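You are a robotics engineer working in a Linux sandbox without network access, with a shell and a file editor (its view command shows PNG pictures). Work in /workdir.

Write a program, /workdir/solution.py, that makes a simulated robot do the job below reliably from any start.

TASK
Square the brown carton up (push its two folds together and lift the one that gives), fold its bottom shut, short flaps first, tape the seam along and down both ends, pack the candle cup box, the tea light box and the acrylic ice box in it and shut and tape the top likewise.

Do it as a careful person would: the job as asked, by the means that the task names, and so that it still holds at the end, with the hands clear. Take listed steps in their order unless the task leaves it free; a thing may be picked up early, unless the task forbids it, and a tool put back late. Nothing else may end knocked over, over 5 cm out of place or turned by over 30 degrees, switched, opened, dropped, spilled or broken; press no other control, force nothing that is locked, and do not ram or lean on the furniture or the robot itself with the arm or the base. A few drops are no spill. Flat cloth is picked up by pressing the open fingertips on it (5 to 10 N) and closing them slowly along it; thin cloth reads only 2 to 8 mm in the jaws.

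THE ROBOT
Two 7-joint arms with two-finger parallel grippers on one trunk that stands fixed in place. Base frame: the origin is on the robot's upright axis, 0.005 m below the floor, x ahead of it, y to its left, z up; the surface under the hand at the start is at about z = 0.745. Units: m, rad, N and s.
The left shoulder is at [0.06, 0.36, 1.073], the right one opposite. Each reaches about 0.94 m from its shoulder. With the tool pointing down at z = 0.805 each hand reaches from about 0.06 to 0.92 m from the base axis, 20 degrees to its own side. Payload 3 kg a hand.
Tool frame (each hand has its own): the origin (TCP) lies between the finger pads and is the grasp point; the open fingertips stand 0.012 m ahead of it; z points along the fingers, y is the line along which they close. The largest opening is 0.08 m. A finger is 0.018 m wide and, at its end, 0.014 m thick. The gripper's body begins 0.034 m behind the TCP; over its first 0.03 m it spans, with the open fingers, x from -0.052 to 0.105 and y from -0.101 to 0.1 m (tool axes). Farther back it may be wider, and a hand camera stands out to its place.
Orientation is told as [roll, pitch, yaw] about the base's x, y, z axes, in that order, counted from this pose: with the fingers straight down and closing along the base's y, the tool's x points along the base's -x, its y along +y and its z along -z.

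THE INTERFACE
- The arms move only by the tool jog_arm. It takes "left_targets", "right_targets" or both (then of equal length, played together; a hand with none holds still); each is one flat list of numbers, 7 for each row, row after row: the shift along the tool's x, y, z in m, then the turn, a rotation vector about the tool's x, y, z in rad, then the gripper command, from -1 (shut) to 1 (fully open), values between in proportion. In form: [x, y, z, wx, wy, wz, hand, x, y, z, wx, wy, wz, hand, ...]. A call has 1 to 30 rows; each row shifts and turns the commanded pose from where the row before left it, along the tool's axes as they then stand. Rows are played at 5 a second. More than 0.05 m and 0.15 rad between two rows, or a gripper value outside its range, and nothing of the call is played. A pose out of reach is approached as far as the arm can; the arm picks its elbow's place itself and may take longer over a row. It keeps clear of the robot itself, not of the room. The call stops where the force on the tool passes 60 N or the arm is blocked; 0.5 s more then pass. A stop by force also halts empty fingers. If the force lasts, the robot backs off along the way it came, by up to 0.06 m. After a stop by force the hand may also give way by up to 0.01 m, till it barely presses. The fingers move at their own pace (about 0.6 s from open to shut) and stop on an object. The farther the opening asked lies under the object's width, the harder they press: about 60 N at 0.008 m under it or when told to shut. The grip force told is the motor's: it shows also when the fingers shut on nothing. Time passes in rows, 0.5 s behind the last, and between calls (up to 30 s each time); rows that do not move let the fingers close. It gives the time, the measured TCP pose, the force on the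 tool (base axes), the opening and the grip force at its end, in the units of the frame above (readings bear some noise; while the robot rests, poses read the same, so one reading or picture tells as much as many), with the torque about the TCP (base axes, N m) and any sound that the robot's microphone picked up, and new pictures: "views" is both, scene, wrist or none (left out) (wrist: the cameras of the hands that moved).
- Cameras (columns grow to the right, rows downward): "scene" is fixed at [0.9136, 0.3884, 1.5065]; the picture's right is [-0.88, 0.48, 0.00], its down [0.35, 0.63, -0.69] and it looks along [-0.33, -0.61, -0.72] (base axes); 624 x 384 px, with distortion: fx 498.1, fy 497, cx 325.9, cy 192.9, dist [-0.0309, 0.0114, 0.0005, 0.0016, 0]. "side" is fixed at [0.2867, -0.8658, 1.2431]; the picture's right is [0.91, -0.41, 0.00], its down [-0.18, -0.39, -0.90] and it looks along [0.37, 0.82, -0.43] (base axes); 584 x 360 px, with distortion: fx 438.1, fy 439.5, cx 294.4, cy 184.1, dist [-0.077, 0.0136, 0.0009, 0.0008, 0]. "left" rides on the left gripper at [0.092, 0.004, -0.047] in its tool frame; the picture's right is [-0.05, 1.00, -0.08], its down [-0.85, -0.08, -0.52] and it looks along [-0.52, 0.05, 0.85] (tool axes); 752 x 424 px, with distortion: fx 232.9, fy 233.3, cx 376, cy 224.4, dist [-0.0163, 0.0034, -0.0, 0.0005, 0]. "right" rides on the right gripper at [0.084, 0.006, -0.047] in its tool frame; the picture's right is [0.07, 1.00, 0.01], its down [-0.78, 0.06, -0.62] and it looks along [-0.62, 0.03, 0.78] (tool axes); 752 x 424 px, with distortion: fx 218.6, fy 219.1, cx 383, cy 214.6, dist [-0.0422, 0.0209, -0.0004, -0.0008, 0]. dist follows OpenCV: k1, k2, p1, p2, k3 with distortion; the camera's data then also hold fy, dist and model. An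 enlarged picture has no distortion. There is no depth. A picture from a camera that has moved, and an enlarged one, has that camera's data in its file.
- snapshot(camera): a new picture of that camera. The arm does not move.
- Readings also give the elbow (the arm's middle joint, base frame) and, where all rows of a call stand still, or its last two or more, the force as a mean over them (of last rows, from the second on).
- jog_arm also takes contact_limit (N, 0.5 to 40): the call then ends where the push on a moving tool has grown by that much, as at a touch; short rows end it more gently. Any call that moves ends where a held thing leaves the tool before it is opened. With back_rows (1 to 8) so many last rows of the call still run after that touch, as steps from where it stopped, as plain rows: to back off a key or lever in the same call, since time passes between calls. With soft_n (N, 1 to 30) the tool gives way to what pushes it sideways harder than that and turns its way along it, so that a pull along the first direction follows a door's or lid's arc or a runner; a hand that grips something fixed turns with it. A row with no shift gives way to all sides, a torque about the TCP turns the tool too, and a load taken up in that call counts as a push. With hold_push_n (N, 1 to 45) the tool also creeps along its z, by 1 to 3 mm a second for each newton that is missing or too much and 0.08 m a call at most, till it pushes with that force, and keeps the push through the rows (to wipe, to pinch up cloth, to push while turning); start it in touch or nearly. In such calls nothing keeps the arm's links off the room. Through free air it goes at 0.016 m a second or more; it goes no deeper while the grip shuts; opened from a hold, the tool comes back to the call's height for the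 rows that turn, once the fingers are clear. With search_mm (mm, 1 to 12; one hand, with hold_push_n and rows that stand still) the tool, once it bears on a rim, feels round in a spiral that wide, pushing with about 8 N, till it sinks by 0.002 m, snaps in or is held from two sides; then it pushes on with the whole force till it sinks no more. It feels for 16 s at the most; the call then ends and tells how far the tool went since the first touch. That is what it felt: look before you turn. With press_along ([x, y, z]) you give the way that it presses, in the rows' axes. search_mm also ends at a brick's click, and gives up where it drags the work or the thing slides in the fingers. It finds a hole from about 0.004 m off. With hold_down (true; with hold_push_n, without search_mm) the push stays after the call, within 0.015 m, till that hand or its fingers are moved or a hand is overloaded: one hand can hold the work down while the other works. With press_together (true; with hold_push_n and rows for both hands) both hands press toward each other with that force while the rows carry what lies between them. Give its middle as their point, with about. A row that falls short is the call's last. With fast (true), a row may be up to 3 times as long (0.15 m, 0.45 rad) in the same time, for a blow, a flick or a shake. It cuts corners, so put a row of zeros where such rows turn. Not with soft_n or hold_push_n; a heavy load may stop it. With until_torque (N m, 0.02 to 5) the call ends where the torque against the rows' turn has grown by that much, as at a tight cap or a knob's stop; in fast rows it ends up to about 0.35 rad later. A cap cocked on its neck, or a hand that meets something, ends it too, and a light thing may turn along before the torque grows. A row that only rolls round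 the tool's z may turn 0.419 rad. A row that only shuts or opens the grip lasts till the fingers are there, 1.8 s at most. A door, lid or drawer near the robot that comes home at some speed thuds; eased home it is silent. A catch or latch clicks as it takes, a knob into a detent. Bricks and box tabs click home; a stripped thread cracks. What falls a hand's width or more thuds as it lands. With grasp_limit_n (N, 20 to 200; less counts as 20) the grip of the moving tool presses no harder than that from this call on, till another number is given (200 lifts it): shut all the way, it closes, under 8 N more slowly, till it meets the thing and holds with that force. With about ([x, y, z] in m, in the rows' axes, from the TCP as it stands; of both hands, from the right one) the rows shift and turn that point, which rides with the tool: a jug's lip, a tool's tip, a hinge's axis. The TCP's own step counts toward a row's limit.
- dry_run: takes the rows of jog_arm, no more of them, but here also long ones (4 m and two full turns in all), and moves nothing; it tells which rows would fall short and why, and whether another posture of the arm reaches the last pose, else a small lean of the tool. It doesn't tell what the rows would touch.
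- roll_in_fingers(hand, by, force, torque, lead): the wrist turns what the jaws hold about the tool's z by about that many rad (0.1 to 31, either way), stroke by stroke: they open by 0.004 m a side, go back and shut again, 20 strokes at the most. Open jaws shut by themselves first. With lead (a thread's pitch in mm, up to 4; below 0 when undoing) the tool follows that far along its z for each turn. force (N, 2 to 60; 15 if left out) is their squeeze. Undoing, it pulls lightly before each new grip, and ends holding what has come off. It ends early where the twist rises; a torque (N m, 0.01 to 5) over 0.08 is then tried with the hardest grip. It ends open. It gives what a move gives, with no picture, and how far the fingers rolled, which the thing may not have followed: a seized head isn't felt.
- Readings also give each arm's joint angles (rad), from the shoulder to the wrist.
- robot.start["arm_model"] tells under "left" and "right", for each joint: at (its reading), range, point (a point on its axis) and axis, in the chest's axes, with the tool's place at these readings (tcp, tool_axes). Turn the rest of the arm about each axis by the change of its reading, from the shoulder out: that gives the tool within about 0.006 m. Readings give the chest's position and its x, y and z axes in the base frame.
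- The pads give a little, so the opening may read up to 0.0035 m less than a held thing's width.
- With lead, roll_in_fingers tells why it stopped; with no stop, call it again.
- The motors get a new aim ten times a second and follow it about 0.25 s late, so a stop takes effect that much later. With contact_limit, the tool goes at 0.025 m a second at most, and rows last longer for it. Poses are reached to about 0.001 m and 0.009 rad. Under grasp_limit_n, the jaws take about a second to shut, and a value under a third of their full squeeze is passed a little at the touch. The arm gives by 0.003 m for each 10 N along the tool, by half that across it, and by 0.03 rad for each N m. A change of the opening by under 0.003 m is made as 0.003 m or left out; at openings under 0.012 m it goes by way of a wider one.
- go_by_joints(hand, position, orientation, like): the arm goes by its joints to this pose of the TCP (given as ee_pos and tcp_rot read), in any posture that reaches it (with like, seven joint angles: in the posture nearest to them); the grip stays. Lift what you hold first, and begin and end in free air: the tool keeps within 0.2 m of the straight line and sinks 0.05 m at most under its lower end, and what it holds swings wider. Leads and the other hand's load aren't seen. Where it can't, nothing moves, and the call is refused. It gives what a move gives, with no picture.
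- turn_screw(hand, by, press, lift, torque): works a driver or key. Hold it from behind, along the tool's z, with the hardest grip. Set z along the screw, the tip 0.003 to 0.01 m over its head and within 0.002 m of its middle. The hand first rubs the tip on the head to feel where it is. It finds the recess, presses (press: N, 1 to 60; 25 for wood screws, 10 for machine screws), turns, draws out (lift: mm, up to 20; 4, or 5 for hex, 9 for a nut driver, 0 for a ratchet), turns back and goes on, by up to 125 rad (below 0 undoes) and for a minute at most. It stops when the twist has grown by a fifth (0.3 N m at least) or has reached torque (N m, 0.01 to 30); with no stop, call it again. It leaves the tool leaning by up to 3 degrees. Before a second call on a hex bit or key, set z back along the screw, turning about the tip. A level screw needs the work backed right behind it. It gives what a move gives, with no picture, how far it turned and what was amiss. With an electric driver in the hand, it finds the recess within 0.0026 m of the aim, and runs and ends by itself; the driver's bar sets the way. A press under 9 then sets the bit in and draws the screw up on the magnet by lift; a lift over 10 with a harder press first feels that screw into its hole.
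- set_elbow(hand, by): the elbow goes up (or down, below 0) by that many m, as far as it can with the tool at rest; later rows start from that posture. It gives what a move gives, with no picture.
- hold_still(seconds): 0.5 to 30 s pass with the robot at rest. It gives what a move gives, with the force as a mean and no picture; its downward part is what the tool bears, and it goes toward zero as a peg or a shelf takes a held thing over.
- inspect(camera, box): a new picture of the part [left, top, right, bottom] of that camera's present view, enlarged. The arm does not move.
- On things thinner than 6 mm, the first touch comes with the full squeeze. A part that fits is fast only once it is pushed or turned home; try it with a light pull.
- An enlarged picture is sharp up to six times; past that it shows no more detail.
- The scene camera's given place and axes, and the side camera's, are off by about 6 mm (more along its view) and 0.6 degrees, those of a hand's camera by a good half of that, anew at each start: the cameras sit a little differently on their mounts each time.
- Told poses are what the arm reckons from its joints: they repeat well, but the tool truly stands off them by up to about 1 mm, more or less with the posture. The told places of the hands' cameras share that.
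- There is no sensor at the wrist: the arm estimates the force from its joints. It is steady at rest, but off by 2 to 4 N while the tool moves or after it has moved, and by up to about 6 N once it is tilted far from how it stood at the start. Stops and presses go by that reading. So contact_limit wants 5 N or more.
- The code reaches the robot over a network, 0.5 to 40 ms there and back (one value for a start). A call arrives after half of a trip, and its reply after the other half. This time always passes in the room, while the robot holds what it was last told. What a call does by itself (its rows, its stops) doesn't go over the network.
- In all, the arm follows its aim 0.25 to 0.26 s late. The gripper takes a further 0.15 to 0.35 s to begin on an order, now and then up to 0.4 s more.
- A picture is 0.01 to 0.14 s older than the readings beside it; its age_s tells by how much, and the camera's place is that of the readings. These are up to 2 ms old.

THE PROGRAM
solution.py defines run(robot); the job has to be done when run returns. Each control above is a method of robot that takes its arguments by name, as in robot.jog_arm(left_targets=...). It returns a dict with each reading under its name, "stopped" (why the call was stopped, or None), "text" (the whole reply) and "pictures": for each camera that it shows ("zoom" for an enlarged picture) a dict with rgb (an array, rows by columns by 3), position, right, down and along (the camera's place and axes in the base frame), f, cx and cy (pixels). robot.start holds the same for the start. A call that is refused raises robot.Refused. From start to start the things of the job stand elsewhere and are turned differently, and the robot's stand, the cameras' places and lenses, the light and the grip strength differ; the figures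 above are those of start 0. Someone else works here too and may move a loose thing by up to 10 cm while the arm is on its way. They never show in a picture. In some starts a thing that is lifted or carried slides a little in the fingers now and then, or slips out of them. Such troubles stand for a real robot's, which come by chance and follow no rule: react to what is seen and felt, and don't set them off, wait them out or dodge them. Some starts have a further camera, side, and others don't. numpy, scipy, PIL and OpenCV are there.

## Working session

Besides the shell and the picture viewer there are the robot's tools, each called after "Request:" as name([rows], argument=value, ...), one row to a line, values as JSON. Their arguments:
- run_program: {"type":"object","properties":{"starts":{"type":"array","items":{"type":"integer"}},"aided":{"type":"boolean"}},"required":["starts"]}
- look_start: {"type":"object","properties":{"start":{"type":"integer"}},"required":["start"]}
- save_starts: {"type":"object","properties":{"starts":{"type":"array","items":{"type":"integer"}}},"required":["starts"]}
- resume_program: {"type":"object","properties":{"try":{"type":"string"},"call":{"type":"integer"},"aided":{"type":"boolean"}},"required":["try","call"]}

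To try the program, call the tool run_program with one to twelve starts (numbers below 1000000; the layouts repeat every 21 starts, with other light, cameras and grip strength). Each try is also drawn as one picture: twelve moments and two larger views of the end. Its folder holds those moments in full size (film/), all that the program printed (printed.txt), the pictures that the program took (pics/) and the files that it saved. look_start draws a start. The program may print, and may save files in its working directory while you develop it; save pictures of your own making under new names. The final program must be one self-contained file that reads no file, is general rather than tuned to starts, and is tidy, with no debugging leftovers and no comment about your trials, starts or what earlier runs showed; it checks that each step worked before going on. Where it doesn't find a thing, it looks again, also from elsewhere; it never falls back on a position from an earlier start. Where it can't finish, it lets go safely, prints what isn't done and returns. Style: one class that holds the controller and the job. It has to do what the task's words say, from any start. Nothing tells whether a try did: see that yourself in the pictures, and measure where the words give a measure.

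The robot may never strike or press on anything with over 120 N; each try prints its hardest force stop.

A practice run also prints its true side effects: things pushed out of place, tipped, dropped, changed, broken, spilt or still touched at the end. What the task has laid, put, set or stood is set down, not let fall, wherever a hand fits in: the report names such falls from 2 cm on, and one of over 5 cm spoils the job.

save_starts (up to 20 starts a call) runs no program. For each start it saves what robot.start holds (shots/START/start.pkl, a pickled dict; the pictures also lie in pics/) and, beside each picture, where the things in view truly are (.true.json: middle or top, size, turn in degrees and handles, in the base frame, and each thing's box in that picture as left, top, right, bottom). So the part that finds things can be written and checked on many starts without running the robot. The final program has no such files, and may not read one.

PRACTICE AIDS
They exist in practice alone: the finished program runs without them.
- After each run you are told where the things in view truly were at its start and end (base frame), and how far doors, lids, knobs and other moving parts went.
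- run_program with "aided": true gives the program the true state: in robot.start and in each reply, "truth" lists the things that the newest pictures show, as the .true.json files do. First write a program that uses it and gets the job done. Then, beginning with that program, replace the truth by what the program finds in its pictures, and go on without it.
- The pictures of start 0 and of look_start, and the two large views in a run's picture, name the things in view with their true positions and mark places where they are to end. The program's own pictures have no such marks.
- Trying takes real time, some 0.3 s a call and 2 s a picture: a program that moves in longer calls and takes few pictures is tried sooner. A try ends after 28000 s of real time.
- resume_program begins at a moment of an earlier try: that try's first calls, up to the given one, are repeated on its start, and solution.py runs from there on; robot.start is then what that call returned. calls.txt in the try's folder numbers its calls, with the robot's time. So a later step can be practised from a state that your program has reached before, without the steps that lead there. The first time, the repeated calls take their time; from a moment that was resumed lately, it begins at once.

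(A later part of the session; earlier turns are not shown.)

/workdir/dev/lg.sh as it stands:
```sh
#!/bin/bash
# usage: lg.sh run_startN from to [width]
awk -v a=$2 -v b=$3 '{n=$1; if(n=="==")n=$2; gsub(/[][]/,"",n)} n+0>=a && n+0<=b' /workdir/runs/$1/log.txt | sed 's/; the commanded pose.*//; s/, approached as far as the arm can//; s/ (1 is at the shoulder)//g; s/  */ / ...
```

```bash
cd /workdir; dev/lg.sh 131_start163 12 50 170;  dev/lg.sh 131_start163 304 326 170; dev/lg.sh 131_start164 414 437 170
```

```text
== 12 step 1 survey t=51
12 work: [0.608 0.016 0. ] {True: 0, False: -80} []
14 found: candle cup box at [0.797 0.01 0.758] 80.6 support 0.83
18 approach: candle cup box at [0.797 0.01 0.758] 80.6 | there at [0.795 0.012 0.758] 79.9 | gain 0.57 support 0.09
18 trouble: L[-1.7 -0.7 -1.2] R[ 1.7 -2.2 -1.4] | 
23 found: carton at [ 0.631 -0.11 0.74 ] -49.4 ang 2.0 support 0.49
23 work: [0.608 0.016 0. ] {True: 0, False: -80} []
26 found: candle cup box at [ 0.863 -0.019 0.758] 79.7 support 0.80
29 approach: candle cup box at [ 0.863 -0.019 0.758] 79.7 | there at [ 0.863 -0.018 0.758] 79.7 | gain 0.02 support 0.90
 [30] ['right hand out of reach: row 5 (row 5: the arm is stretched; short by 0.009 m and 0.0 rad)'] [0.2 1.5 0.3 0.4 0.4 1. 1.8]
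30 trouble: L[ 1.5 0.9 -1.8] R[ 2.8 -2.9 -1.1] | 
35 found: carton at [ 0.631 -0.11 0.74 ] -49.4 ang 2.0 support 0.50
35 work: [0.608 0.016 0. ] {True: 0, False: -80} []
38 found: tea light box at [0.603 0.132 0.756] 58.1 support 0.97
41 approach: tea light box at [0.603 0.132 0.756] 58.1 | there at [0.603 0.132 0.756] 58.0 | gain 0.00 support 0.97
44 closed: [-1.1 0.9 3.9]
47 load: tea light box at [0.798 0.176 0.815] 0.0 pitch 0.1 shift [-0.4 0. 0.5] support 0.92 gap 0.0418 4 N
49 lowered: [ 0.0004 0.0008 -0.0008] L[0.4 1.9 1.8] R[ 2. -2.4 -0.8] | 
304 found: carton at [0.608 0.014 0.79 ] -260.1 ang 91.7 support 0.65 twist right 0.81
304 carton: at [0.608 0.014 0.79 ] -260.1 ang 91.7 folds [-49. -52. -52. -48.] || 
== 304 step 17 splay t=877
308 found: candle cup box at [ 0.863 -0.02 0.758] 79.7 support 0.77 twist right 0.82
311 approach: candle cup box at [ 0.863 -0.02 0.758] 79.7 | there at [ 0.863 -0.018 0.758] 79.8 | gain 0.00 support 0.93
 [312] ['right hand out of reach: row 5 (row 5: the arm is stretched; short by 0.01 m and 0.0 rad)'] [0.1 1.5 0.5 0.5 0.1 0.9 1.8]
312 trouble: L[ 0.7 1.6 -0.1] R[ 2.2 -3. 0.3] | 
317 found: carton at [0.608 0.014 0.79 ] -260.1 ang 91.7 support 0.63 twist right 0.88
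317 carton: at [0.608 0.014 0.79 ] -260.1 ang 91.7 folds [-49. -52. -52. -48.] || 
321 found: candle cup box at [ 0.863 -0.02 0.758] 79.7 support 0.78 twist right 0.88
324 approach: candle cup box at [ 0.863 -0.02 0.758] 79.7 | there at [ 0.863 -0.018 0.758] 79.7 | gain 0.00 support 0.91 twist right 0.61
 [325] ['right hand out of reach: row 6 (row 6: the arm is stretched; short by 0.009 m and 0.0 rad)'] [0.1 1.6 0.6 0.5 0. 1. 1.8]
325 trouble: L[ 0.2 -0.4 0.6] R[ 2. -4. -0.7] | 
414 found: carton at [0.559 0.016 0.784] -539.6 ang 91.8 support 0.57 twist right 0.71
414 carton: at [0.559 0.016 0.784] -539.6 ang 91.8 folds [85. 47. 85. 40.] || 
== 414 step 28 fold_last_flap t=1159
417 found: tape gun at [ 0.481 -0.535 0.759] 53.5 support 0.79
420 approach: tape gun at [ 0.481 -0.535 0.759] 53.5 | there at [ 0.479 -0.534 0.759] 53.4 | gain 0.00 support 0.58
 [424] ['heard: thud', 'stopped in row 4 (right hand): the held thing left the tool
424 trouble: L[-1.2 1.7 -3.3] R[ 1.3 1.4 -2.3] | 
429 found: carton at [0.559 0.016 0.784] -539.5 ang 91.8 support 0.56 twist right 0.70
429 carton: at [0.559 0.016 0.784] -539.5 ang 91.8 folds [85. 47. 85. 40.] || 
432 found: tape gun at [ 0.483 -0.577 0.759] 68.9 support 0.40
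434 found: tape gun at [ 0.481 -0.581 0.759] 69.5 support 0.43
436 found: tape gun at [ 0.483 -0.565 0.759] 73.1 support 0.40
436 trouble: L[-1. -0.6 -2.9] R[ 1.5 2. -1.5] | 
```

```bash
cd /workdir && wc -l src/*.py && dev/lg.sh 131_start154 370 412 220
```

```text
   228 src/a_head.py
   387 src/a_image.py
   264 src/a_poses.py
   156 src/b_motion.py
   133 src/c_look.py
   173 src/d_plan.py
   273 src/e_handle.py
    75 src/f_open.py
   178 src/g_flaps.py
   139 src/h_tape.py
    68 src/j_job.py
   115 src/x_aid.py
  2189 total
371 load: tea light box at [ 0.625 -0.161 0.924] 0.0 pitch -0.5 shift [-1.9 0. 0.7] support 0.78 gap 0.0416 3 N
373 lowered: [ 0.0004 0.0013 -0.0012] L[ 0.2 -0.4 -2.3] R[1.5 2.5 1.7] | 
== 376 step 20 pack t=1063
378 found: carton at [ 0.624 -0.123 0.8 ] -270.3 ang 92.8 support 0.53
378 carton: at [ 0.623 -0.123 0.8 ] -270.6 ang 93.1 folds [-49. -52. -52. -49.] || 
== 378 step 21 find_carton t=1068
381 approach: carton at [ 0.623 -0.123 0.8 ] -270.6 ang 93.1 | there at [ 0.624 -0.124 0.8 ] -270.5 ang 92.9 | gain 0.00 support 0.51
390 found: carton at [ 0.538 -0.109 0.8 ] -270.5 ang 93.1 support 0.56
390 carton: at [ 0.538 -0.109 0.8 ] -270.5 ang 93.1 folds [-48. -38. -51. -50.] || 
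393 found: acrylic ice box at [ 0.789 -0.052 0.767] 101.2 support 0.83
396 approach: acrylic ice box at [ 0.789 -0.052 0.767] 101.2 | there at [ 0.788 -0.053 0.767] 100.7 | gain 0.00 support 0.70
399 closed: [-1.6 1.3 4.2]
 [401] ['heard: thud', 'stopped in row 8 (right hand): the held thing left the tool
403 approach: carton at [ 0.538 -0.109 0.8 ] -270.5 ang 93.1 | there at [ 0.537 -0.109 0.8 ] -270.3 ang 92.8 | gain 0.00 support 0.56
405 load: acrylic ice box at [ 0.542 -0.084 0.914] 0.0 pitch -1.0 shift [-3.6 -0. 3.8] support 0.24 gap 0.0486 0 N
407 lowered: [ 0.0007 0.0004 -0.0026] L[ 0.8 -1.2 -1.2] R[1.1 1.3 0.9] | 
== 410 step 22 pack t=1136
412 found: carton at [ 0.538 -0.109 0.8 ] -270.5 ang 93.0 support 0.56
412 carton: at [ 0.538 -0.109 0.8 ] -270.5 ang 93.0 folds [-49. -43. -52. -50.] || 
== 412 step 23 find_carton t=1141
```

```bash
cd /workdir && cat src/e_handle.py
```

```text
    # ------------------------------------------------------------------ handling things

    def tow(self, hand, pose, item, steps):
        self.move({hand: pose}, speed=0.05, contact_limit=8)
        require(length(self.pose(hand)[0] - pose[0]) < 0.004, "the fingers met something beside the " + item.name)
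        if pose[2] == OPEN:
            self.set_jaws(hand, *[0.068 / -pose[1][2, 2] - 0.002] * 2)
        else:
            self.close_on(hand, item)
        self.log("towing", self.gap(hand), self.reading[hand + "_finger_force"], self.pose(hand)[0] - pose[0])
        self.follow({hand: [carried(pose[:2], item, step) for step in steps]}, speed=0.07, spin=0.4)
        self.settle([hand], pose[2])

    def drag(self, hand, pose, item, steps):
        self.move({hand: raised(pose, 0.006)}, speed=0.08)
        require(not self.move({hand: raised(pose, -0.012)}, speed=0.012, contact_limit=6),
                "the fingers do not meet the " + item.name)
        push = {"carton": 13, "tape gun": 11}.get(item.name, 7)
        self.follow({hand: [carried(self.aim[hand], item, step) for step in steps[:1] * 5 + steps]},
                    speed=0.07, spin=0.4, hold_push_n=push, press_along=(-UP @ pose[1]).tolist())
        self.aim[hand] = self.pose(hand)

    def way_to_slide(self, steps, blocks):
        """The means, the hand and its pose that bring a thing along most easily, and the steps that they reach.
        On the carton the fingertips are to trail: pushed ahead, they dig in and chatter."""
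        item, options = steps[0], []
        for draw, ways, bias in ((self.tow, tows(item), 0), (self.drag, presses(item), 12)):
            for hand, pose in ways:
                poses = [carried(pose, item, step) for step in steps]
                count = max(2, len([*takewhile(lambda there: strain(hand, *there[:2]) < 0.993, poses)]))
                effort = max(toil(hand, there, blocks) for there in poses[:count])
                effort += 50 * (strain(hand, *pose[:2]) > 0.993)
                effort += 150 * max(leading(hand, poses[:count]) - 0.02, 0) * (item.name == "carton")
                options.append((effort + bias + 5 * pose[1][2, 2] - 2 * count, draw, hand, pose, steps[:count]))
        return min(options, key=first)[1:]

    def slide(self, item, goal):
        """Draws a thing over the table toward a goal, in the fingers or under their pressing tips."""
        blocks = blocks_of(self.others(item))
        draw, hand, pose, steps = self.way_to_slide(between(item, goal), blocks)
        least = min(room(hand, carried(pose, item, step), blocks) for step in steps)
        require(least > (-0.04 if self.carton.lying else -0.01), "the %s cannot be got at" % item.name)
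        self.make_way(hand)
        self.approach(item, {hand: back_from(pose, 0.05)})
        draw(hand, pose, item, steps)
        self.log("slid", least)
        self.withdraw([hand], 0.04)
        item.middle, item.yaw = steps[-1].middle, steps[-1].yaw
        self.find(item)

    def take(self, item, goals, pitches=PITCHES):
        """Grips a thing in the way that suits both its place and one of its goals, and lifts it. Returns that goal."""
        blocks = blocks_of(self.others(item))
        options = [(toil(hand, pose, blocks) + toil(hand, carried(pose, item, goal), blocks), hand, pose, goal)
                   for hand, pose in grips(item, pitches) for goal in goals]
        _, hand, pose, goal = min(options, key=first)
        self.make_way(hand)
        self.settle([hand], OPEN)
        self.approach(item, {hand: raised(pose, 0.05)})
        self.seize(hand, pose, item, item)
        self.shift([hand], UP * 0.06, speed=0.08)
        self.check_load()
        return goal

    def seize(self, hand, pose, item, there):
        """Brings a hand to its pose on a thing, which is there, and grips it."""
        require(self.move({hand: pose}, speed=0.05, contact_limit=8),
                "the fingers met something beside the " + item.name)
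        empty = self.close_on(hand, item)
        position, axes = self.pose(hand)
        offset = axes.T @ (there.middle - position) * [1, 0, 1]
        self.load = SimpleNamespace(hand=hand, item=item, offset=offset, axes=pose[1].T @ axes_of(there), empty=empty)

    def close_on(self, hand, item):
        """Grips the gun with full force and a box, whichever face it lies on, with the least. For that the jaws stop
        just short of it and are then asked for its width, which their least step takes them a millimetre past.
        Returns the gap at which they would stand with nothing between them."""
        if item is self.gun:
            self.set_jaws(hand, 0, 0)
            require(self.keeps_hold(hand), "the fingers do not meet the tape gun")
            return 0.0
        for box, dent in product(laid(item, item.middle[2] - item.size[2] / 2), (0, 0.001, 0.002)):
            wide = box.size[1] - dent + 0.002
            self.set_jaws(hand, wide + 0.006, wide)
            empty = min(self.gap(hand), wide + 0.0005) - LEAST_STEP
            self.set_jaws(hand, empty + 0.0009)
            self.log("closed", 1000 * (empty - box.size[1]), 1000 * (self.gap(hand) - empty), self.reading[hand + "_finger_force"])
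            if self.squeezes(hand, empty):
                vars(item).update(vars(box))
                return empty
        raise RuntimeError("the fingers do not meet the " + item.name)

    def squeezes(self, hand, empty):
        return self.gap(hand) > empty + 0.00015 or self.reading[hand + "_finger_force"] > 1.1

    def load_width(self):
        return HANDLE if self.load.item is self.gun else self.load.item.size[1]

    def has_load(self):
        hand = self.load.hand
        return abs(self.gap(hand) - self.load_width()) < 0.005 and self.squeezes(hand, self.load.empty)

    def keeps_hold(self, hand):
        """Whether a hand still has the thing or the flap that it has shut on, if any."""
        if self.load and self.load.hand == hand:
            return self.has_load()
        return self.grip[hand] != SHUT or self.gap(hand) > 0.0012

    def check_load(self):
        require(self.has_load(), "the %s is not in the fingers" % self.load.item.name)

    def look_at_load(self, hand, droops=(0,)):
        """Sees with a hand's camera how the held thing sits between the fingers, where it may have drooped by
        such angles."""
        load, views, found = self.load, self.look([hand]), []
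        self.check_load()
        position, axes = self.pose(load.hand)
        for droop in droops:
            seen = changed(load.item, middle=position + axes @ load.offset,
                           frame=axes @ load.axes, yaw=0.0, pitch=droop)
            knobs = [(seen, "middle", seen.frame[:, axis] * 0.004) for axis in (0, 2)] + [(seen, "pitch", 5.0)]
            found.append((fit(views, [seen], knobs, span=40), seen))
        support, seen = max(found, key=first)
        self.log("load", seen, support)
        if support > 0.35:
            load.offset, load.axes = axes.T @ (seen.middle - position), axes.T @ axes_of(seen)

    def holding(self, goal):
        """The pose of the hand that brings the held thing to a goal."""
        axes = axes_of(goal) @ self.load.axes.T
        return goal.middle - axes @ self.load.offset, axes

    def set_down(self, goal, over=0.02, slack=0.008):
        """Lowers the held thing to a goal, feeling its way from so high over it, and lets it go."""
        hand, item = self.load.hand, self.load.item
        self.travel({hand: raised(self.holding(goal), over + 0.04)})
        self.look_at_load(hand)
        pose = self.holding(goal)
        self.move({hand: raised(pose, over + 0.03)}, {hand: raised(pose, over)}, speed=0.08)
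        self.follow({hand: [raised(pose, height) for height in np.linspace(0.006, -0.002, 5)]},
                    speed=0.05, contact_limit=7)
        self.log("lowered", self.pose(hand)[0] - pose[0])
        self.check_load()
        require(self.pose(hand)[0][2] - pose[0][2] < slack, "the %s does not go down" % item.name)
        self.settle([hand], jaws(self.load_width() + 0.009))
        item.middle, item.yaw, self.load = goal.middle, goal.yaw, None
        self.withdraw([hand], 0.035, speed=0.05)
        self.shift([hand], UP * over)

    def bring(self, item, goal):
        """Lifts a thing to a goal if one grip suits both places, or else slides it toward there."""
        blocks = blocks_of(self.others(item))
        if any(room(hand, carried(pose, item, goal), blocks) > 0.002 for hand, pose in self.free_grips(item)):
            self.set_down(self.take(item, [goal]))
        else:
            self.slide(item, goal)

    def uncover(self, item, pitches):
        """Shifts the squared carton where that leaves room to grip a thing. Returns whether it did."""
        shift = self.uncovering(item, pitches) if self.squared else None
        if shift is not None:
            self.bring_carton(self.carton.middle + shift)
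        return shift is not None

    def clear_away(self, item, busy, pitches=PITCHES):
        """Brings a thing out of the busy points' way and to where it can be gripped."""
        if not self.free_grips(item):
            self.uncover(item, PITCHES)
        self.find(item)
        for _ in range(6):
            if self.free_grips(item, pitches) and clearance(busy, blocks_of([item])) > 0.008:
                return
            needed = pitches if self.free_grips(item) else PITCHES
            if self.free_grips(item) and (spot := self.free_spot(item, busy, pitches)):
                self.bring(item, spot)
            elif self.uncover(item, needed):
                self.find(item)
            else:
                self.bring(item, self.within_grasp(item, self.others(item), needed))
        raise RuntimeError("the %s stays in the way" % item.name)

    def make_room(self, busy):
        """Clears the boxes from the busy points, first those that are free to grip."""
        boxes = [box for box in self.boxes if clearance(busy, blocks_of([box])) < 0.012]
        while boxes:
            boxes.sort(key=lambda box: not self.free_grips(box))
            self.clear_away(boxes.pop(0), busy)

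    def way_of_gun(self, *fixed):
        """The room that it takes to draw the tape gun within reach past these things."""
        gun = self.gun
        if most_room(grips(gun, PITCHES), 0, blocks_of([self.leaflet])) > 0.002:
            return taken_up([dict(grips(gun, PITCHES))], [])
        steps = between(gun, self.within_grasp(gun, fixed))
        _, hand, pose, _ = self.way_to_slide(steps, blocks_of(fixed))
        return taken_up([{hand: carried(pose, gun, step)} for step in steps], steps)

    def make_room_to_open(self):
        self.plan_work()
        work = self.work
        work.flat, work.room_to_open = self.plan_opening()
        work.gun_way = self.way_of_gun(self.leaflet, changed(work.flat, angle=35.0))
        busy = np.r_[work.room_to_open, taken_up([], between(self.carton, work.flat))]
        self.make_room(busy)
        if clearance(work.place[None] + UP * self.gun.middle[2], blocks_of([self.gun])) < 0.15:
            self.clear_away(self.gun, busy)

    def fetch_gun(self):
        """Draws the tape gun within reach while the carton still lies low under the forearm."""
        if not self.free_grips(self.gun):
            self.make_room(np.r_[self.work.room_to_open, self.way_of_gun(self.leaflet, self.carton)])
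            self.clear_away(self.gun, taken_up([dict(raising(self.carton, 0.04))], []))
            self.find(self.carton)
        self.work.gun, self.work.gun_way = self.gun, NOWHERE

    def make_room_to_tape(self):
        self.make_room(np.r_[self.work.room_ahead, taken_up([dict(grips(self.gun, PITCHES))], [])])

    def swing_gun(self, gun=None):
        """Swings the held gun from the right hand's home to where it is to hang, or else back."""
        aside = np.array([0.6, -0.3, self.table + 0.36]), self.holding(rolling(self.carton, 0, 0, -70))[1]
        if gun:
            self.home("right")
            self.follow({"right": [aside, self.holding(gun)]})
        else:
            self.move({"right": aside})
            self.home("right")

    def turn_gun_over(self):
        """The left hand takes the hanging gun by the handle's end, gives it half a turn and hands it back."""
        gun, out = self.gun, heading(-110)
        hanging = changed(gun, middle=np.array([0.55, 0.1, self.table + 0.45]), yaw=0.0, frame=frame(out, -UP))
        end = hanging.middle + UP * 0.102, lean(-out, 0), jaws(0.055)
        beside = end[0] + np.cross(out, UP) * 0.2 + UP * 0.05, lean(np.cross(out, UP), 40), OPEN
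        self.take(gun, [gun], [0])
        self.swing_gun(hanging)
        self.travel({"left": beside})
        self.look_at_load("left", DROOPS)
        self.move({"right": self.holding(hanging), "left": raised(end, 0.05)}, speed=0.1)
        self.seize("left", end, gun, hanging)
        self.log("handed")
        self.let_go(["right"], 0.055, 0.1)
        self.move({"left": (None, lean(out, 0))})
        gun.middle = gun.middle + heading(gun.yaw + 90 + 180 * gun.flipped) * 0.034
        gun.flipped = not gun.flipped
        self.seize("right", carried(grips(gun, [0])[0][1], gun, hanging), gun, hanging)
        self.log("handed")
        self.let_go(["left"], 0.055)
        self.move({"left": beside})
        self.home("left")
        self.swing_gun()
        self.set_down(changed(gun))

    def ready_gun(self):
        """Brings the gun out of the way and to where it is good to grip, with its roll uppermost."""
        self.clear_away(self.gun, self.work.whole_room, [0])
        if self.gun.flipped:
            self.turn_gun_over()
            self.clear_away(self.gun, self.work.whole_room, [0])
        require(not self.gun.flipped, "the tape gun lies upside down")
        self.slipped = None

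    def put_gun_back(self):
        gun = self.gun
        if gun is self.slipped:
            self.ready_gun()
        for distance in (0.02, 0.03, 0.034, 0.037, 0.04):
            self.find(gun)
            home = changed(self.gun_home, yaw=gun.yaw + wrap(self.gun_home.yaw - gun.yaw))
            if near(gun, home, distance, 500 * distance):
                return
            self.bring(gun, home)
        raise RuntimeError("the tape gun is not in its place")
```

```bash
cd /workdir && cat src/b_motion.py src/c_look.py src/j_job.py
```

```text
class CartonJob:
    """Drives the two arms through the whole job."""

    def __init__(self, robot):
        self.robot = robot
        self.reading = robot.start
        self.aim = {hand: self.pose(hand) for hand in HANDS}
        self.grip = {hand: OPEN for hand in HANDS}
        self.wound = {hand: 0.0 for hand in HANDS}
        self.mounts = {hand: SimpleNamespace(error=np.zeros(6)) for hand in HANDS}
        self.table, self.table_edges = TABLE, []
        self.carton = self.gun = self.leaflet = None
        self.boxes = []
        self.work = self.gun_home = self.load = self.slipped = self.roller = None
        self.holding_down = self.squared = self.strip_cut = False

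    # ------------------------------------------------------------------ moving

    def pose(self, hand):
        axes = Rotation.from_euler("xyz", self.reading[hand + "_tcp_rot"]).as_matrix() @ DOWN
        return np.array(self.reading[hand + "_ee_pos"]), axes

    def force(self, hand):
        return np.array(self.reading[hand + "_ft_force"])

    def gap(self, hand):
        return self.reading[hand + "_finger_gap"]

    def heard(self):
        return " ".join(re.findall("heard: (.*)", self.reading["text"]))

    def twist(self, hand):
        return abs(self.reading[hand + "_joint angles"][2])

    def by_leaflet(self, hand, pose):
        return clearance(arm_points(hand, *pose), blocks_of([self.leaflet])) < 0.025

    def rows(self, goals, speed, spin):
        """Divides the ways through the goals, (position, axes, grip) for each hand, into rows."""
        now = {hand: (*self.aim[hand], self.grip[hand]) for hand in goals}
        rows = {hand: [] for hand in goals}
        for stage in zip(*goals.values()):
            legs, count = {}, 1
            for hand, goal in zip(goals, stage):
                start = now[hand]
                goal = tuple(goal) + (None,) * (3 - len(goal))
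                end = now[hand] = tuple(a if b is None else b for a, b in zip(start, goal))
                first = swing_and_roll(hand, *start[:2], self.wound[hand])
                last = swing_and_roll(hand, *end[:2], first[3])
                self.wound[hand] = last[3]
                angle = np.linalg.norm((last - first)[:3]) + abs(last[3] - first[3])
                pace = min(speed, 0.06) if self.by_leaflet(hand, start) or self.by_leaflet(hand, end) else speed
                count = max(count, int(np.ceil(max(length(end[0] - start[0]) / pace, angle / spin) / 0.2)))
                legs[hand] = start[0], end[0], first, last, end[2]
            for hand, (here, there, first, last, grip) in legs.items():
                for share in np.arange(1, count + 1) / count:
                    angles = first + (last - first) * share
                    axes = Rotation.from_rotvec(angles[:3]) * Rotation.from_rotvec(UP * angles[3])
                    rows[hand].append((here + (there - here) * share, axes.as_matrix() @ DOWN, grip))
        return rows

    def targets(self, hand, rows):
        position, axes = self.aim[hand]
        numbers = []
        for there, to_axes, grip in rows:
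            numbers += [*axes.T @ (there - position), *Rotation.from_matrix(axes.T @ to_axes).as_rotvec(), grip]
            position, axes = there, to_axes
        return [float(number) for number in numbers]

    def follow(self, goals, speed=0.22, spin=0.7, **options):
        """Moves the hands through their goals. Returns False where a touch ended the move. It goes on after a row that
        fell a little short, after an alarm about a thing that is still held, and once after a jolt at the force
        limit."""
        rows, jolted = self.rows(goals, speed, spin), False
        for _ in range(MOST_CALLS):
            targets = {hand + "_targets": self.targets(hand, rows[hand][:30]) for hand in rows}
            self.reading = self.robot.jog_arm(**targets, **options)
            stopped, short = self.reading["stopped"] or "", re.search(r"out of reach.*?row (\d+)", self.reading["text"])
            alarm = re.search(r"row (\d+) \((left|right) hand.*left the tool", stopped)
            jolt = not jolted and re.search(r"row (\d+).*its limit at 6[01] N", stopped)
            played = int((alarm or jolt or short or (0, 30))[1])
            wanted = {hand: rows[hand][:played][-1] for hand in rows}
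            rows = {hand: [wanted[hand]] * bool(stopped) + rows[hand][played:] for hand in rows}
            for hand, row in wanted.items():
                self.aim[hand], self.grip[hand] = self.pose(hand) if stopped or short else row[:2], row[2]
            if alarm:
                require(self.keeps_hold(alarm[2]), stopped)
            elif stopped and not jolt:
                require("contact_limit" in options, stopped)
                return False
            require(not short or all(alike(row, self.aim[hand]) for hand, row in wanted.items()),
                    "a pose was out of reach")
            if not all(rows.values()):
                return True
            if stopped or short:
                rows, jolted = self.rows(rows, 1.1 * speed, 0.72), jolted or jolt
        raise RuntimeError("a move does not come to its end")

    def move(self, *stages, **options):
        """Moves the hands together through stages, each a goal for every hand."""
        return self.follow({hand: [stage[hand] for stage in stages] for hand in stages[0]}, **options)

    def shift(self, hands, by, **options):
        return self.move({hand: (self.aim[hand][0] + by,) for hand in hands}, **options)

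    def withdraw(self, hands, distance, speed=0.1):
        self.move({hand: back_from(self.aim[hand], distance) for hand in hands}, speed=speed)

    def settle(self, hands=HANDS, grip=None, **options):
        """Lets the hands rest, so that their forces read true, and sets their fingers."""
        self.follow({hand: [(None, None, grip)] * 3 for hand in hands}, **options)

    def set_jaws(self, hand, *openings):
        self.follow({hand: [(None, None, jaws(opening)) for opening in openings for _ in range(4)]})

    def let_go(self, hands, opening=0.04, distance=0.06):
        self.settle(hands, jaws(opening))
        self.withdraw(hands, distance)

    def wait(self, seconds):
        self.reading = self.robot.hold_still(seconds=seconds)

    def above(self, hand, position, axes):
        """A place over all things on the table, as nearly above a pose as the arm reaches."""
        position = np.r_[position[:2], max(position[2], self.table + 0.32)]
        while np.linalg.norm(wrist(hand, position, axes)) > 0.97 * ARM:
            position = position + unit((shoulder(hand) - position) * [1, 1, 0]) * 0.005
        return position

    def travel(self, goals):
        """Goes up, over and down to goals in free air. What the hands then lack is made up in the next move."""
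        ways = {hand: [(self.above(hand, *self.aim[hand]),), (self.above(hand, *goal[:2]), *goal[1:]), goal, goal]
                for hand, goal in goals.items()}
        there = all(length(goal[0] - self.aim[hand][0]) < 0.005 for hand, goal in goals.items())
        self.follow({hand: way[2 * there:] for hand, way in ways.items()})
        self.aim.update({hand: self.pose(hand) for hand in goals})

    def home(self, *hands):
        """Brings hands aside, and unwinds an arm whose shoulder has twisted on the way."""
        goals = {hand: (np.array([0.45, 0.56 * SIDE[hand] - 0.04, self.table + 0.33]), DOWN) for hand in hands}
        try:
            if not all(alike(self.aim[hand], goals[hand]) for hand in hands):
                self.travel(goals)
        except RuntimeError as trouble:
            require(all(self.aim[hand][0][2] > self.table + 0.25 and self.keeps_hold(hand) for hand in hands), trouble)
        for hand, goal in goals.items():
            if self.twist(hand) > 0.6 or not alike(self.aim[hand], goal):
                with suppress(self.robot.Refused):
                    self.reading = self.robot.go_by_joints(hand=hand, position=goal[0].tolist(),
                                                           orientation=[0, 0, 0], like=REST)
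                self.aim[hand] = self.pose(hand)

    def make_way(self, hand):
        if not self.holding_down:
            self.home(OTHER[hand])

    # ------------------------------------------------------------------ looking

    def look(self, hands=HANDS):
        self.settle(hands, views="wrist")
        return [view_of(self.reading["pictures"][hand], self.mounts[hand]) for hand in hands]

    def look_round(self, offset):
        views = []
        for x, y, z, inward, tilt in SURVEY:
            self.move({hand: (offset + [x, y * SIDE[hand], z], lean(-heading(-inward * SIDE[hand]), tilt), OPEN)
                       for hand in HANDS})
            views += self.look()
        self.home(*HANDS)
        return views

    def spot(self, views, item, within, yaws, height=0.0):
        """A thing as the views bear it out best, and the share of its edges that show. A box may lie on either face,
        on the table or on the flat carton; a carton that is not yet squared may stand at any angle; a gun that has
        fallen may lie on either side and point any way."""
        trials = laid(item, self.table) if item.name in BOXES else [changed(item)]
        if item.name in BOXES and not height and self.carton.lying:
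            trials += laid(item, self.table + 3 * BOARD)
        if item.name == "carton" and item.angle != FLAT and not self.squared:
            trials += [changed(item, angle=float(angle)) for angle in range(3, 85 if item.lying else 115, 13)]
        if item is self.gun is self.slipped:
            trials, yaws = [*trials, changed(item, flipped=not item.flipped)], np.r_[yaws, yaws + 180]
        outside = self.carton if self.squared and item.name in BOXES else None
        found = [(locate(views, trial, within, yaws, height=height, outside=outside), trial) for trial in trials]
        return max(found, key=lambda entry: entry[0] + 0.04 * (entry is found[0]))[::-1]

    def make_out(self, views):
        """Finds the things of the job anywhere ahead. Returns the names of those that do not show."""
        middle, self.table = np.array([0.65, -0.05, 0.0]), TABLE
        found = [self.spot(views, thing(name, middle), 0.55, np.arange(0, 180, 6), 0.012) for name in BOXES]
        self.table = np.median([box.middle[2] - box.size[2] / 2 for box, _ in found])
        flat = thing("carton", middle + UP * (self.table + BOARD),
                     lying=True, angle=FLAT, folds=np.zeros(4), lower_fold=0)
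        found += [self.spot(views, item, 0.6, np.arange(-180, 180, 3))
                  for item in (thing("tape gun", middle + UP * (self.table + 0.029)), flat)]
        *self.boxes, self.gun, self.carton = map(first, found)
        return [item.name for item, support in found if support < 0.27]

    def survey(self):
        """Finds the things, the table's height and edges, and how the hands' cameras truly sit."""
        for offset in (Y * -0.06, X * 0.03 - Y * 0.15):
            views = self.look_round(offset)
            missing = self.make_out(views)
            if not missing:
                break
        require(not missing, "not to be seen: " + ", ".join(missing))
        things = [*self.boxes, self.gun, self.carton]
        rise = self.touch_table(things) - self.table
        self.table += rise
        for item in things:
            item.middle[2] = self.table + item.size[2] / 2 if item.name in BOXES else item.middle[2] + rise
        errors = [(mount, "error", step) for mount in self.mounts.values()
                  for step in np.diag([0.003] * 3 + [0.006] * 3)]
        fit(views, things, errors + [knob for item in things for knob in knobs_of(item)])
        self.leaflet = thing("leaflet", [0.8, -0.05, self.table])
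        if locate(views, self.leaflet, 0.5, np.arange(-180, 20, 2), tries=10) < 0.45:
            self.leaflet = None
        self.table_edges = table_edges(views, self.table,
                                       np.array([item.middle for item in [*things, self.leaflet] if item]))
        if self.leaflet:
            self.table_edges.append(short_of_wall(self.leaflet, self.table_edges))
        self.gun_home = changed(self.gun)

    def touch_table(self, things):
        """Feels for the table's height at a bare spot among the things."""
        blocks = blocks_of(things)
        spots = np.random.default_rng(0).dirichlet([0.5] * len(things), 800) @ [item.middle for item in things]
        spots[:, 2] = self.table + 0.012
        ways = [(hand, (0 * X, lean(heading(yaw), 0), jaws(0.014))) for hand in HANDS for yaw in range(90, 271, 30)]
        spot = spots[np.argmin(risk(clearance(spots[:, None], blocks) - 0.03, most_room(ways, spots, blocks))
                               + 0.1 * spots @ X)]
        hand, (_, *rest) = max(ways, key=lambda way: most_room([way], spot, blocks))
        self.travel({hand: (spot + UP * 0.025, *rest)})
        require(not self.move({hand: (spot - UP * 0.02,)}, speed=0.012, contact_limit=6),
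                "the table is not where it seems")
        height = self.pose(hand)[0][2] - 0.0123
        self.home(hand)
        return height

    def vantage(self, hand, item, swing, distance):
        """A pose from which a hand's camera sees a thing, past the carton if that stands before it."""
        out, options = heading(bearing(shoulder(hand) - item.middle) - swing * SIDE[hand]), []
        screens = [] if item is self.carton else shape(self.carton)[0]
        for away in np.linspace(-0.04, 0.26, 6):
            position, axes = np.r_[(item.middle + out * away)[:2], self.table + 0.33], lean(out, 150 * away - 15)
            beyond = max(strain(hand, position, axes) - 0.97, 0.3 - position[0], 0)
            seen = in_sight(outline(item), position + axes @ CAMERA, screens).mean()
            options.append((1000 * beyond - seen + 2 * abs(away - distance), (position, axes, OPEN)))
        return min(options, key=first)[1]

    def look_from(self, goals):
        """Travels to poses, by way of home where an empty arm has twisted, and looks with those hands."""
        self.home(*(hand for hand in goals if self.twist(hand) > 0.8 and not self.load))
        self.travel(goals)
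        return self.look(list(goals))

    def find(self, item):
        """Looks where a thing is now, from other places too if need be. Returns the views that show it.
        The carton has the table's colour, so it takes both cameras to tell its edges from the table's."""
        hands, looks = nearer_hands(item), [(15, 0.2, 0.22), (45, 0.2, 0.3)]
        if item is not self.carton:
            hands, looks = hands[:1], [*looks, (15, -0.04, 0.3)]
            self.make_way(*hands)
        for swing, distance, within in looks:
            views = self.look_from({hand: self.vantage(hand, item, swing, distance) for hand in hands})
            seen, support = self.spot(views, item, within, item.yaw + np.arange(-90, 90, 3))
            self.log("found", seen, support)
            if support > (0.35 if item is self.carton else 0.5) - 0.08 * near(seen, item, 0.03, 10):
                vars(item).update(vars(seen))
                return views
        raise RuntimeError("the %s is not to be seen" % item.name)

    def approach(self, item, goals):
        """Travels to poses close by a thing, and makes sure that it has not been moved meanwhile."""
        views, there, elsewhere = self.look_from(goals), changed(item), changed(item)
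        support = fit(views, [there], knobs_of(there))
        gain = locate(views, elsewhere, 0.12, item.yaw + np.arange(-30, 31, 3)) - support
        seen = elsewhere if gain > 0.12 else there
        self.log("approach", item, there, elsewhere, gain, support)
        require(near(seen, item, 0.008 if support > 0.33 else 0.02, 6), "the %s has been moved" % item.name)

    def find_carton(self):
        """Looks at the standing carton, and at how far each of its upper flaps is folded."""
        views = self.find(self.carton)
        for index in (1, 3, 0, 2):
            self.carton.folds[index] = seen_fold(views, self.carton, index)
        fit(views, [self.carton], knobs_of(self.carton))
        self.log("carton", views)

    # ------------------------------------------------------------------ the job

    def come_clear(self):
        """Lets go, sets down what is held and brings the hands clear."""
        self.aim, self.holding_down = {hand: self.pose(hand) for hand in HANDS}, False
        load = self.load
        if load and not self.has_load():
            self.load, self.slipped = None, load.item
            load.item.middle = np.r_[self.aim[load.hand][0][:2], load.item.middle[2]]
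        free = [hand for hand in HANDS if not self.load or hand != load.hand]
        self.settle(free, OPEN)
        with suppress(RuntimeError):
            self.withdraw(free, 0.03)
        self.home(*free)
        if self.load:
            self.home(load.hand)
            self.set_down(changed(load.item), over=0.05, slack=0.06)
            self.home(load.hand)

    def recover(self):
        for _ in range(3):
            with suppress(RuntimeError, self.robot.Refused):
                return self.come_clear()
        raise RuntimeError("the hands do not come clear")

    def insist(self, step, *arguments):
        """Takes a step; where that fails, lets go, looks again and takes it anew."""
        for attempt in range(1, ATTEMPTS + 1):
            try:
                if self.work and attempt > 1:
                    self.find(self.carton) if self.carton.lying else self.find_carton()
                    if self.squared and step != self.pack:
                        self.restore_carton()
                return step(*arguments)
            except (RuntimeError, self.robot.Refused) as trouble:
                print("Trouble:", trouble)
                self.log("trouble")
                self.recover()
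                if attempt == ATTEMPTS:
                    raise

    def parts(self):
        long_flaps = [(self.trap_short_flaps,), (self.swivel, True), (self.fold_last_flap,)]
        return [
            ("finding the things and making room", [(self.survey,), (self.make_room_to_open,)]),
            ("squaring the carton up", [(self.open_up,), (self.fetch_gun,), (self.stand_up,), (self.shear,)]),
            ("folding the bottom shut", [(self.fold_short_flaps, 130), *long_flaps]),
            ("taping the bottom", [(self.make_room_to_tape,), (self.tape,), (self.ready_gun,)]),
            ("turning the carton over",
             [(self.turn_over,), (self.splay, True), (self.swivel, False), (self.splay, False)]),
            *(("packing the " + name, [(self.pack, name), (self.find_carton,)]) for name in PACKING),
            ("folding the top shut", [(self.restore_carton,), (self.fold_short_flaps, 105), *long_flaps]),
            ("taping the top", [(self.tape,)]),
            ("putting the tape gun back", [(self.put_gun_back,), (self.home, *HANDS)]),
        ]

    def run(self):
        parts = self.parts()
        try:
            while parts:
                for step in parts[0][1]:
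                    self.insist(*step)
                parts.pop(0)
            print("The carton is packed, shut and taped.")
        except (RuntimeError, self.robot.Refused) as trouble:
            print("Stopped (%s). Not done: %s, and all that follows it." % (trouble, parts[0][0]))
```

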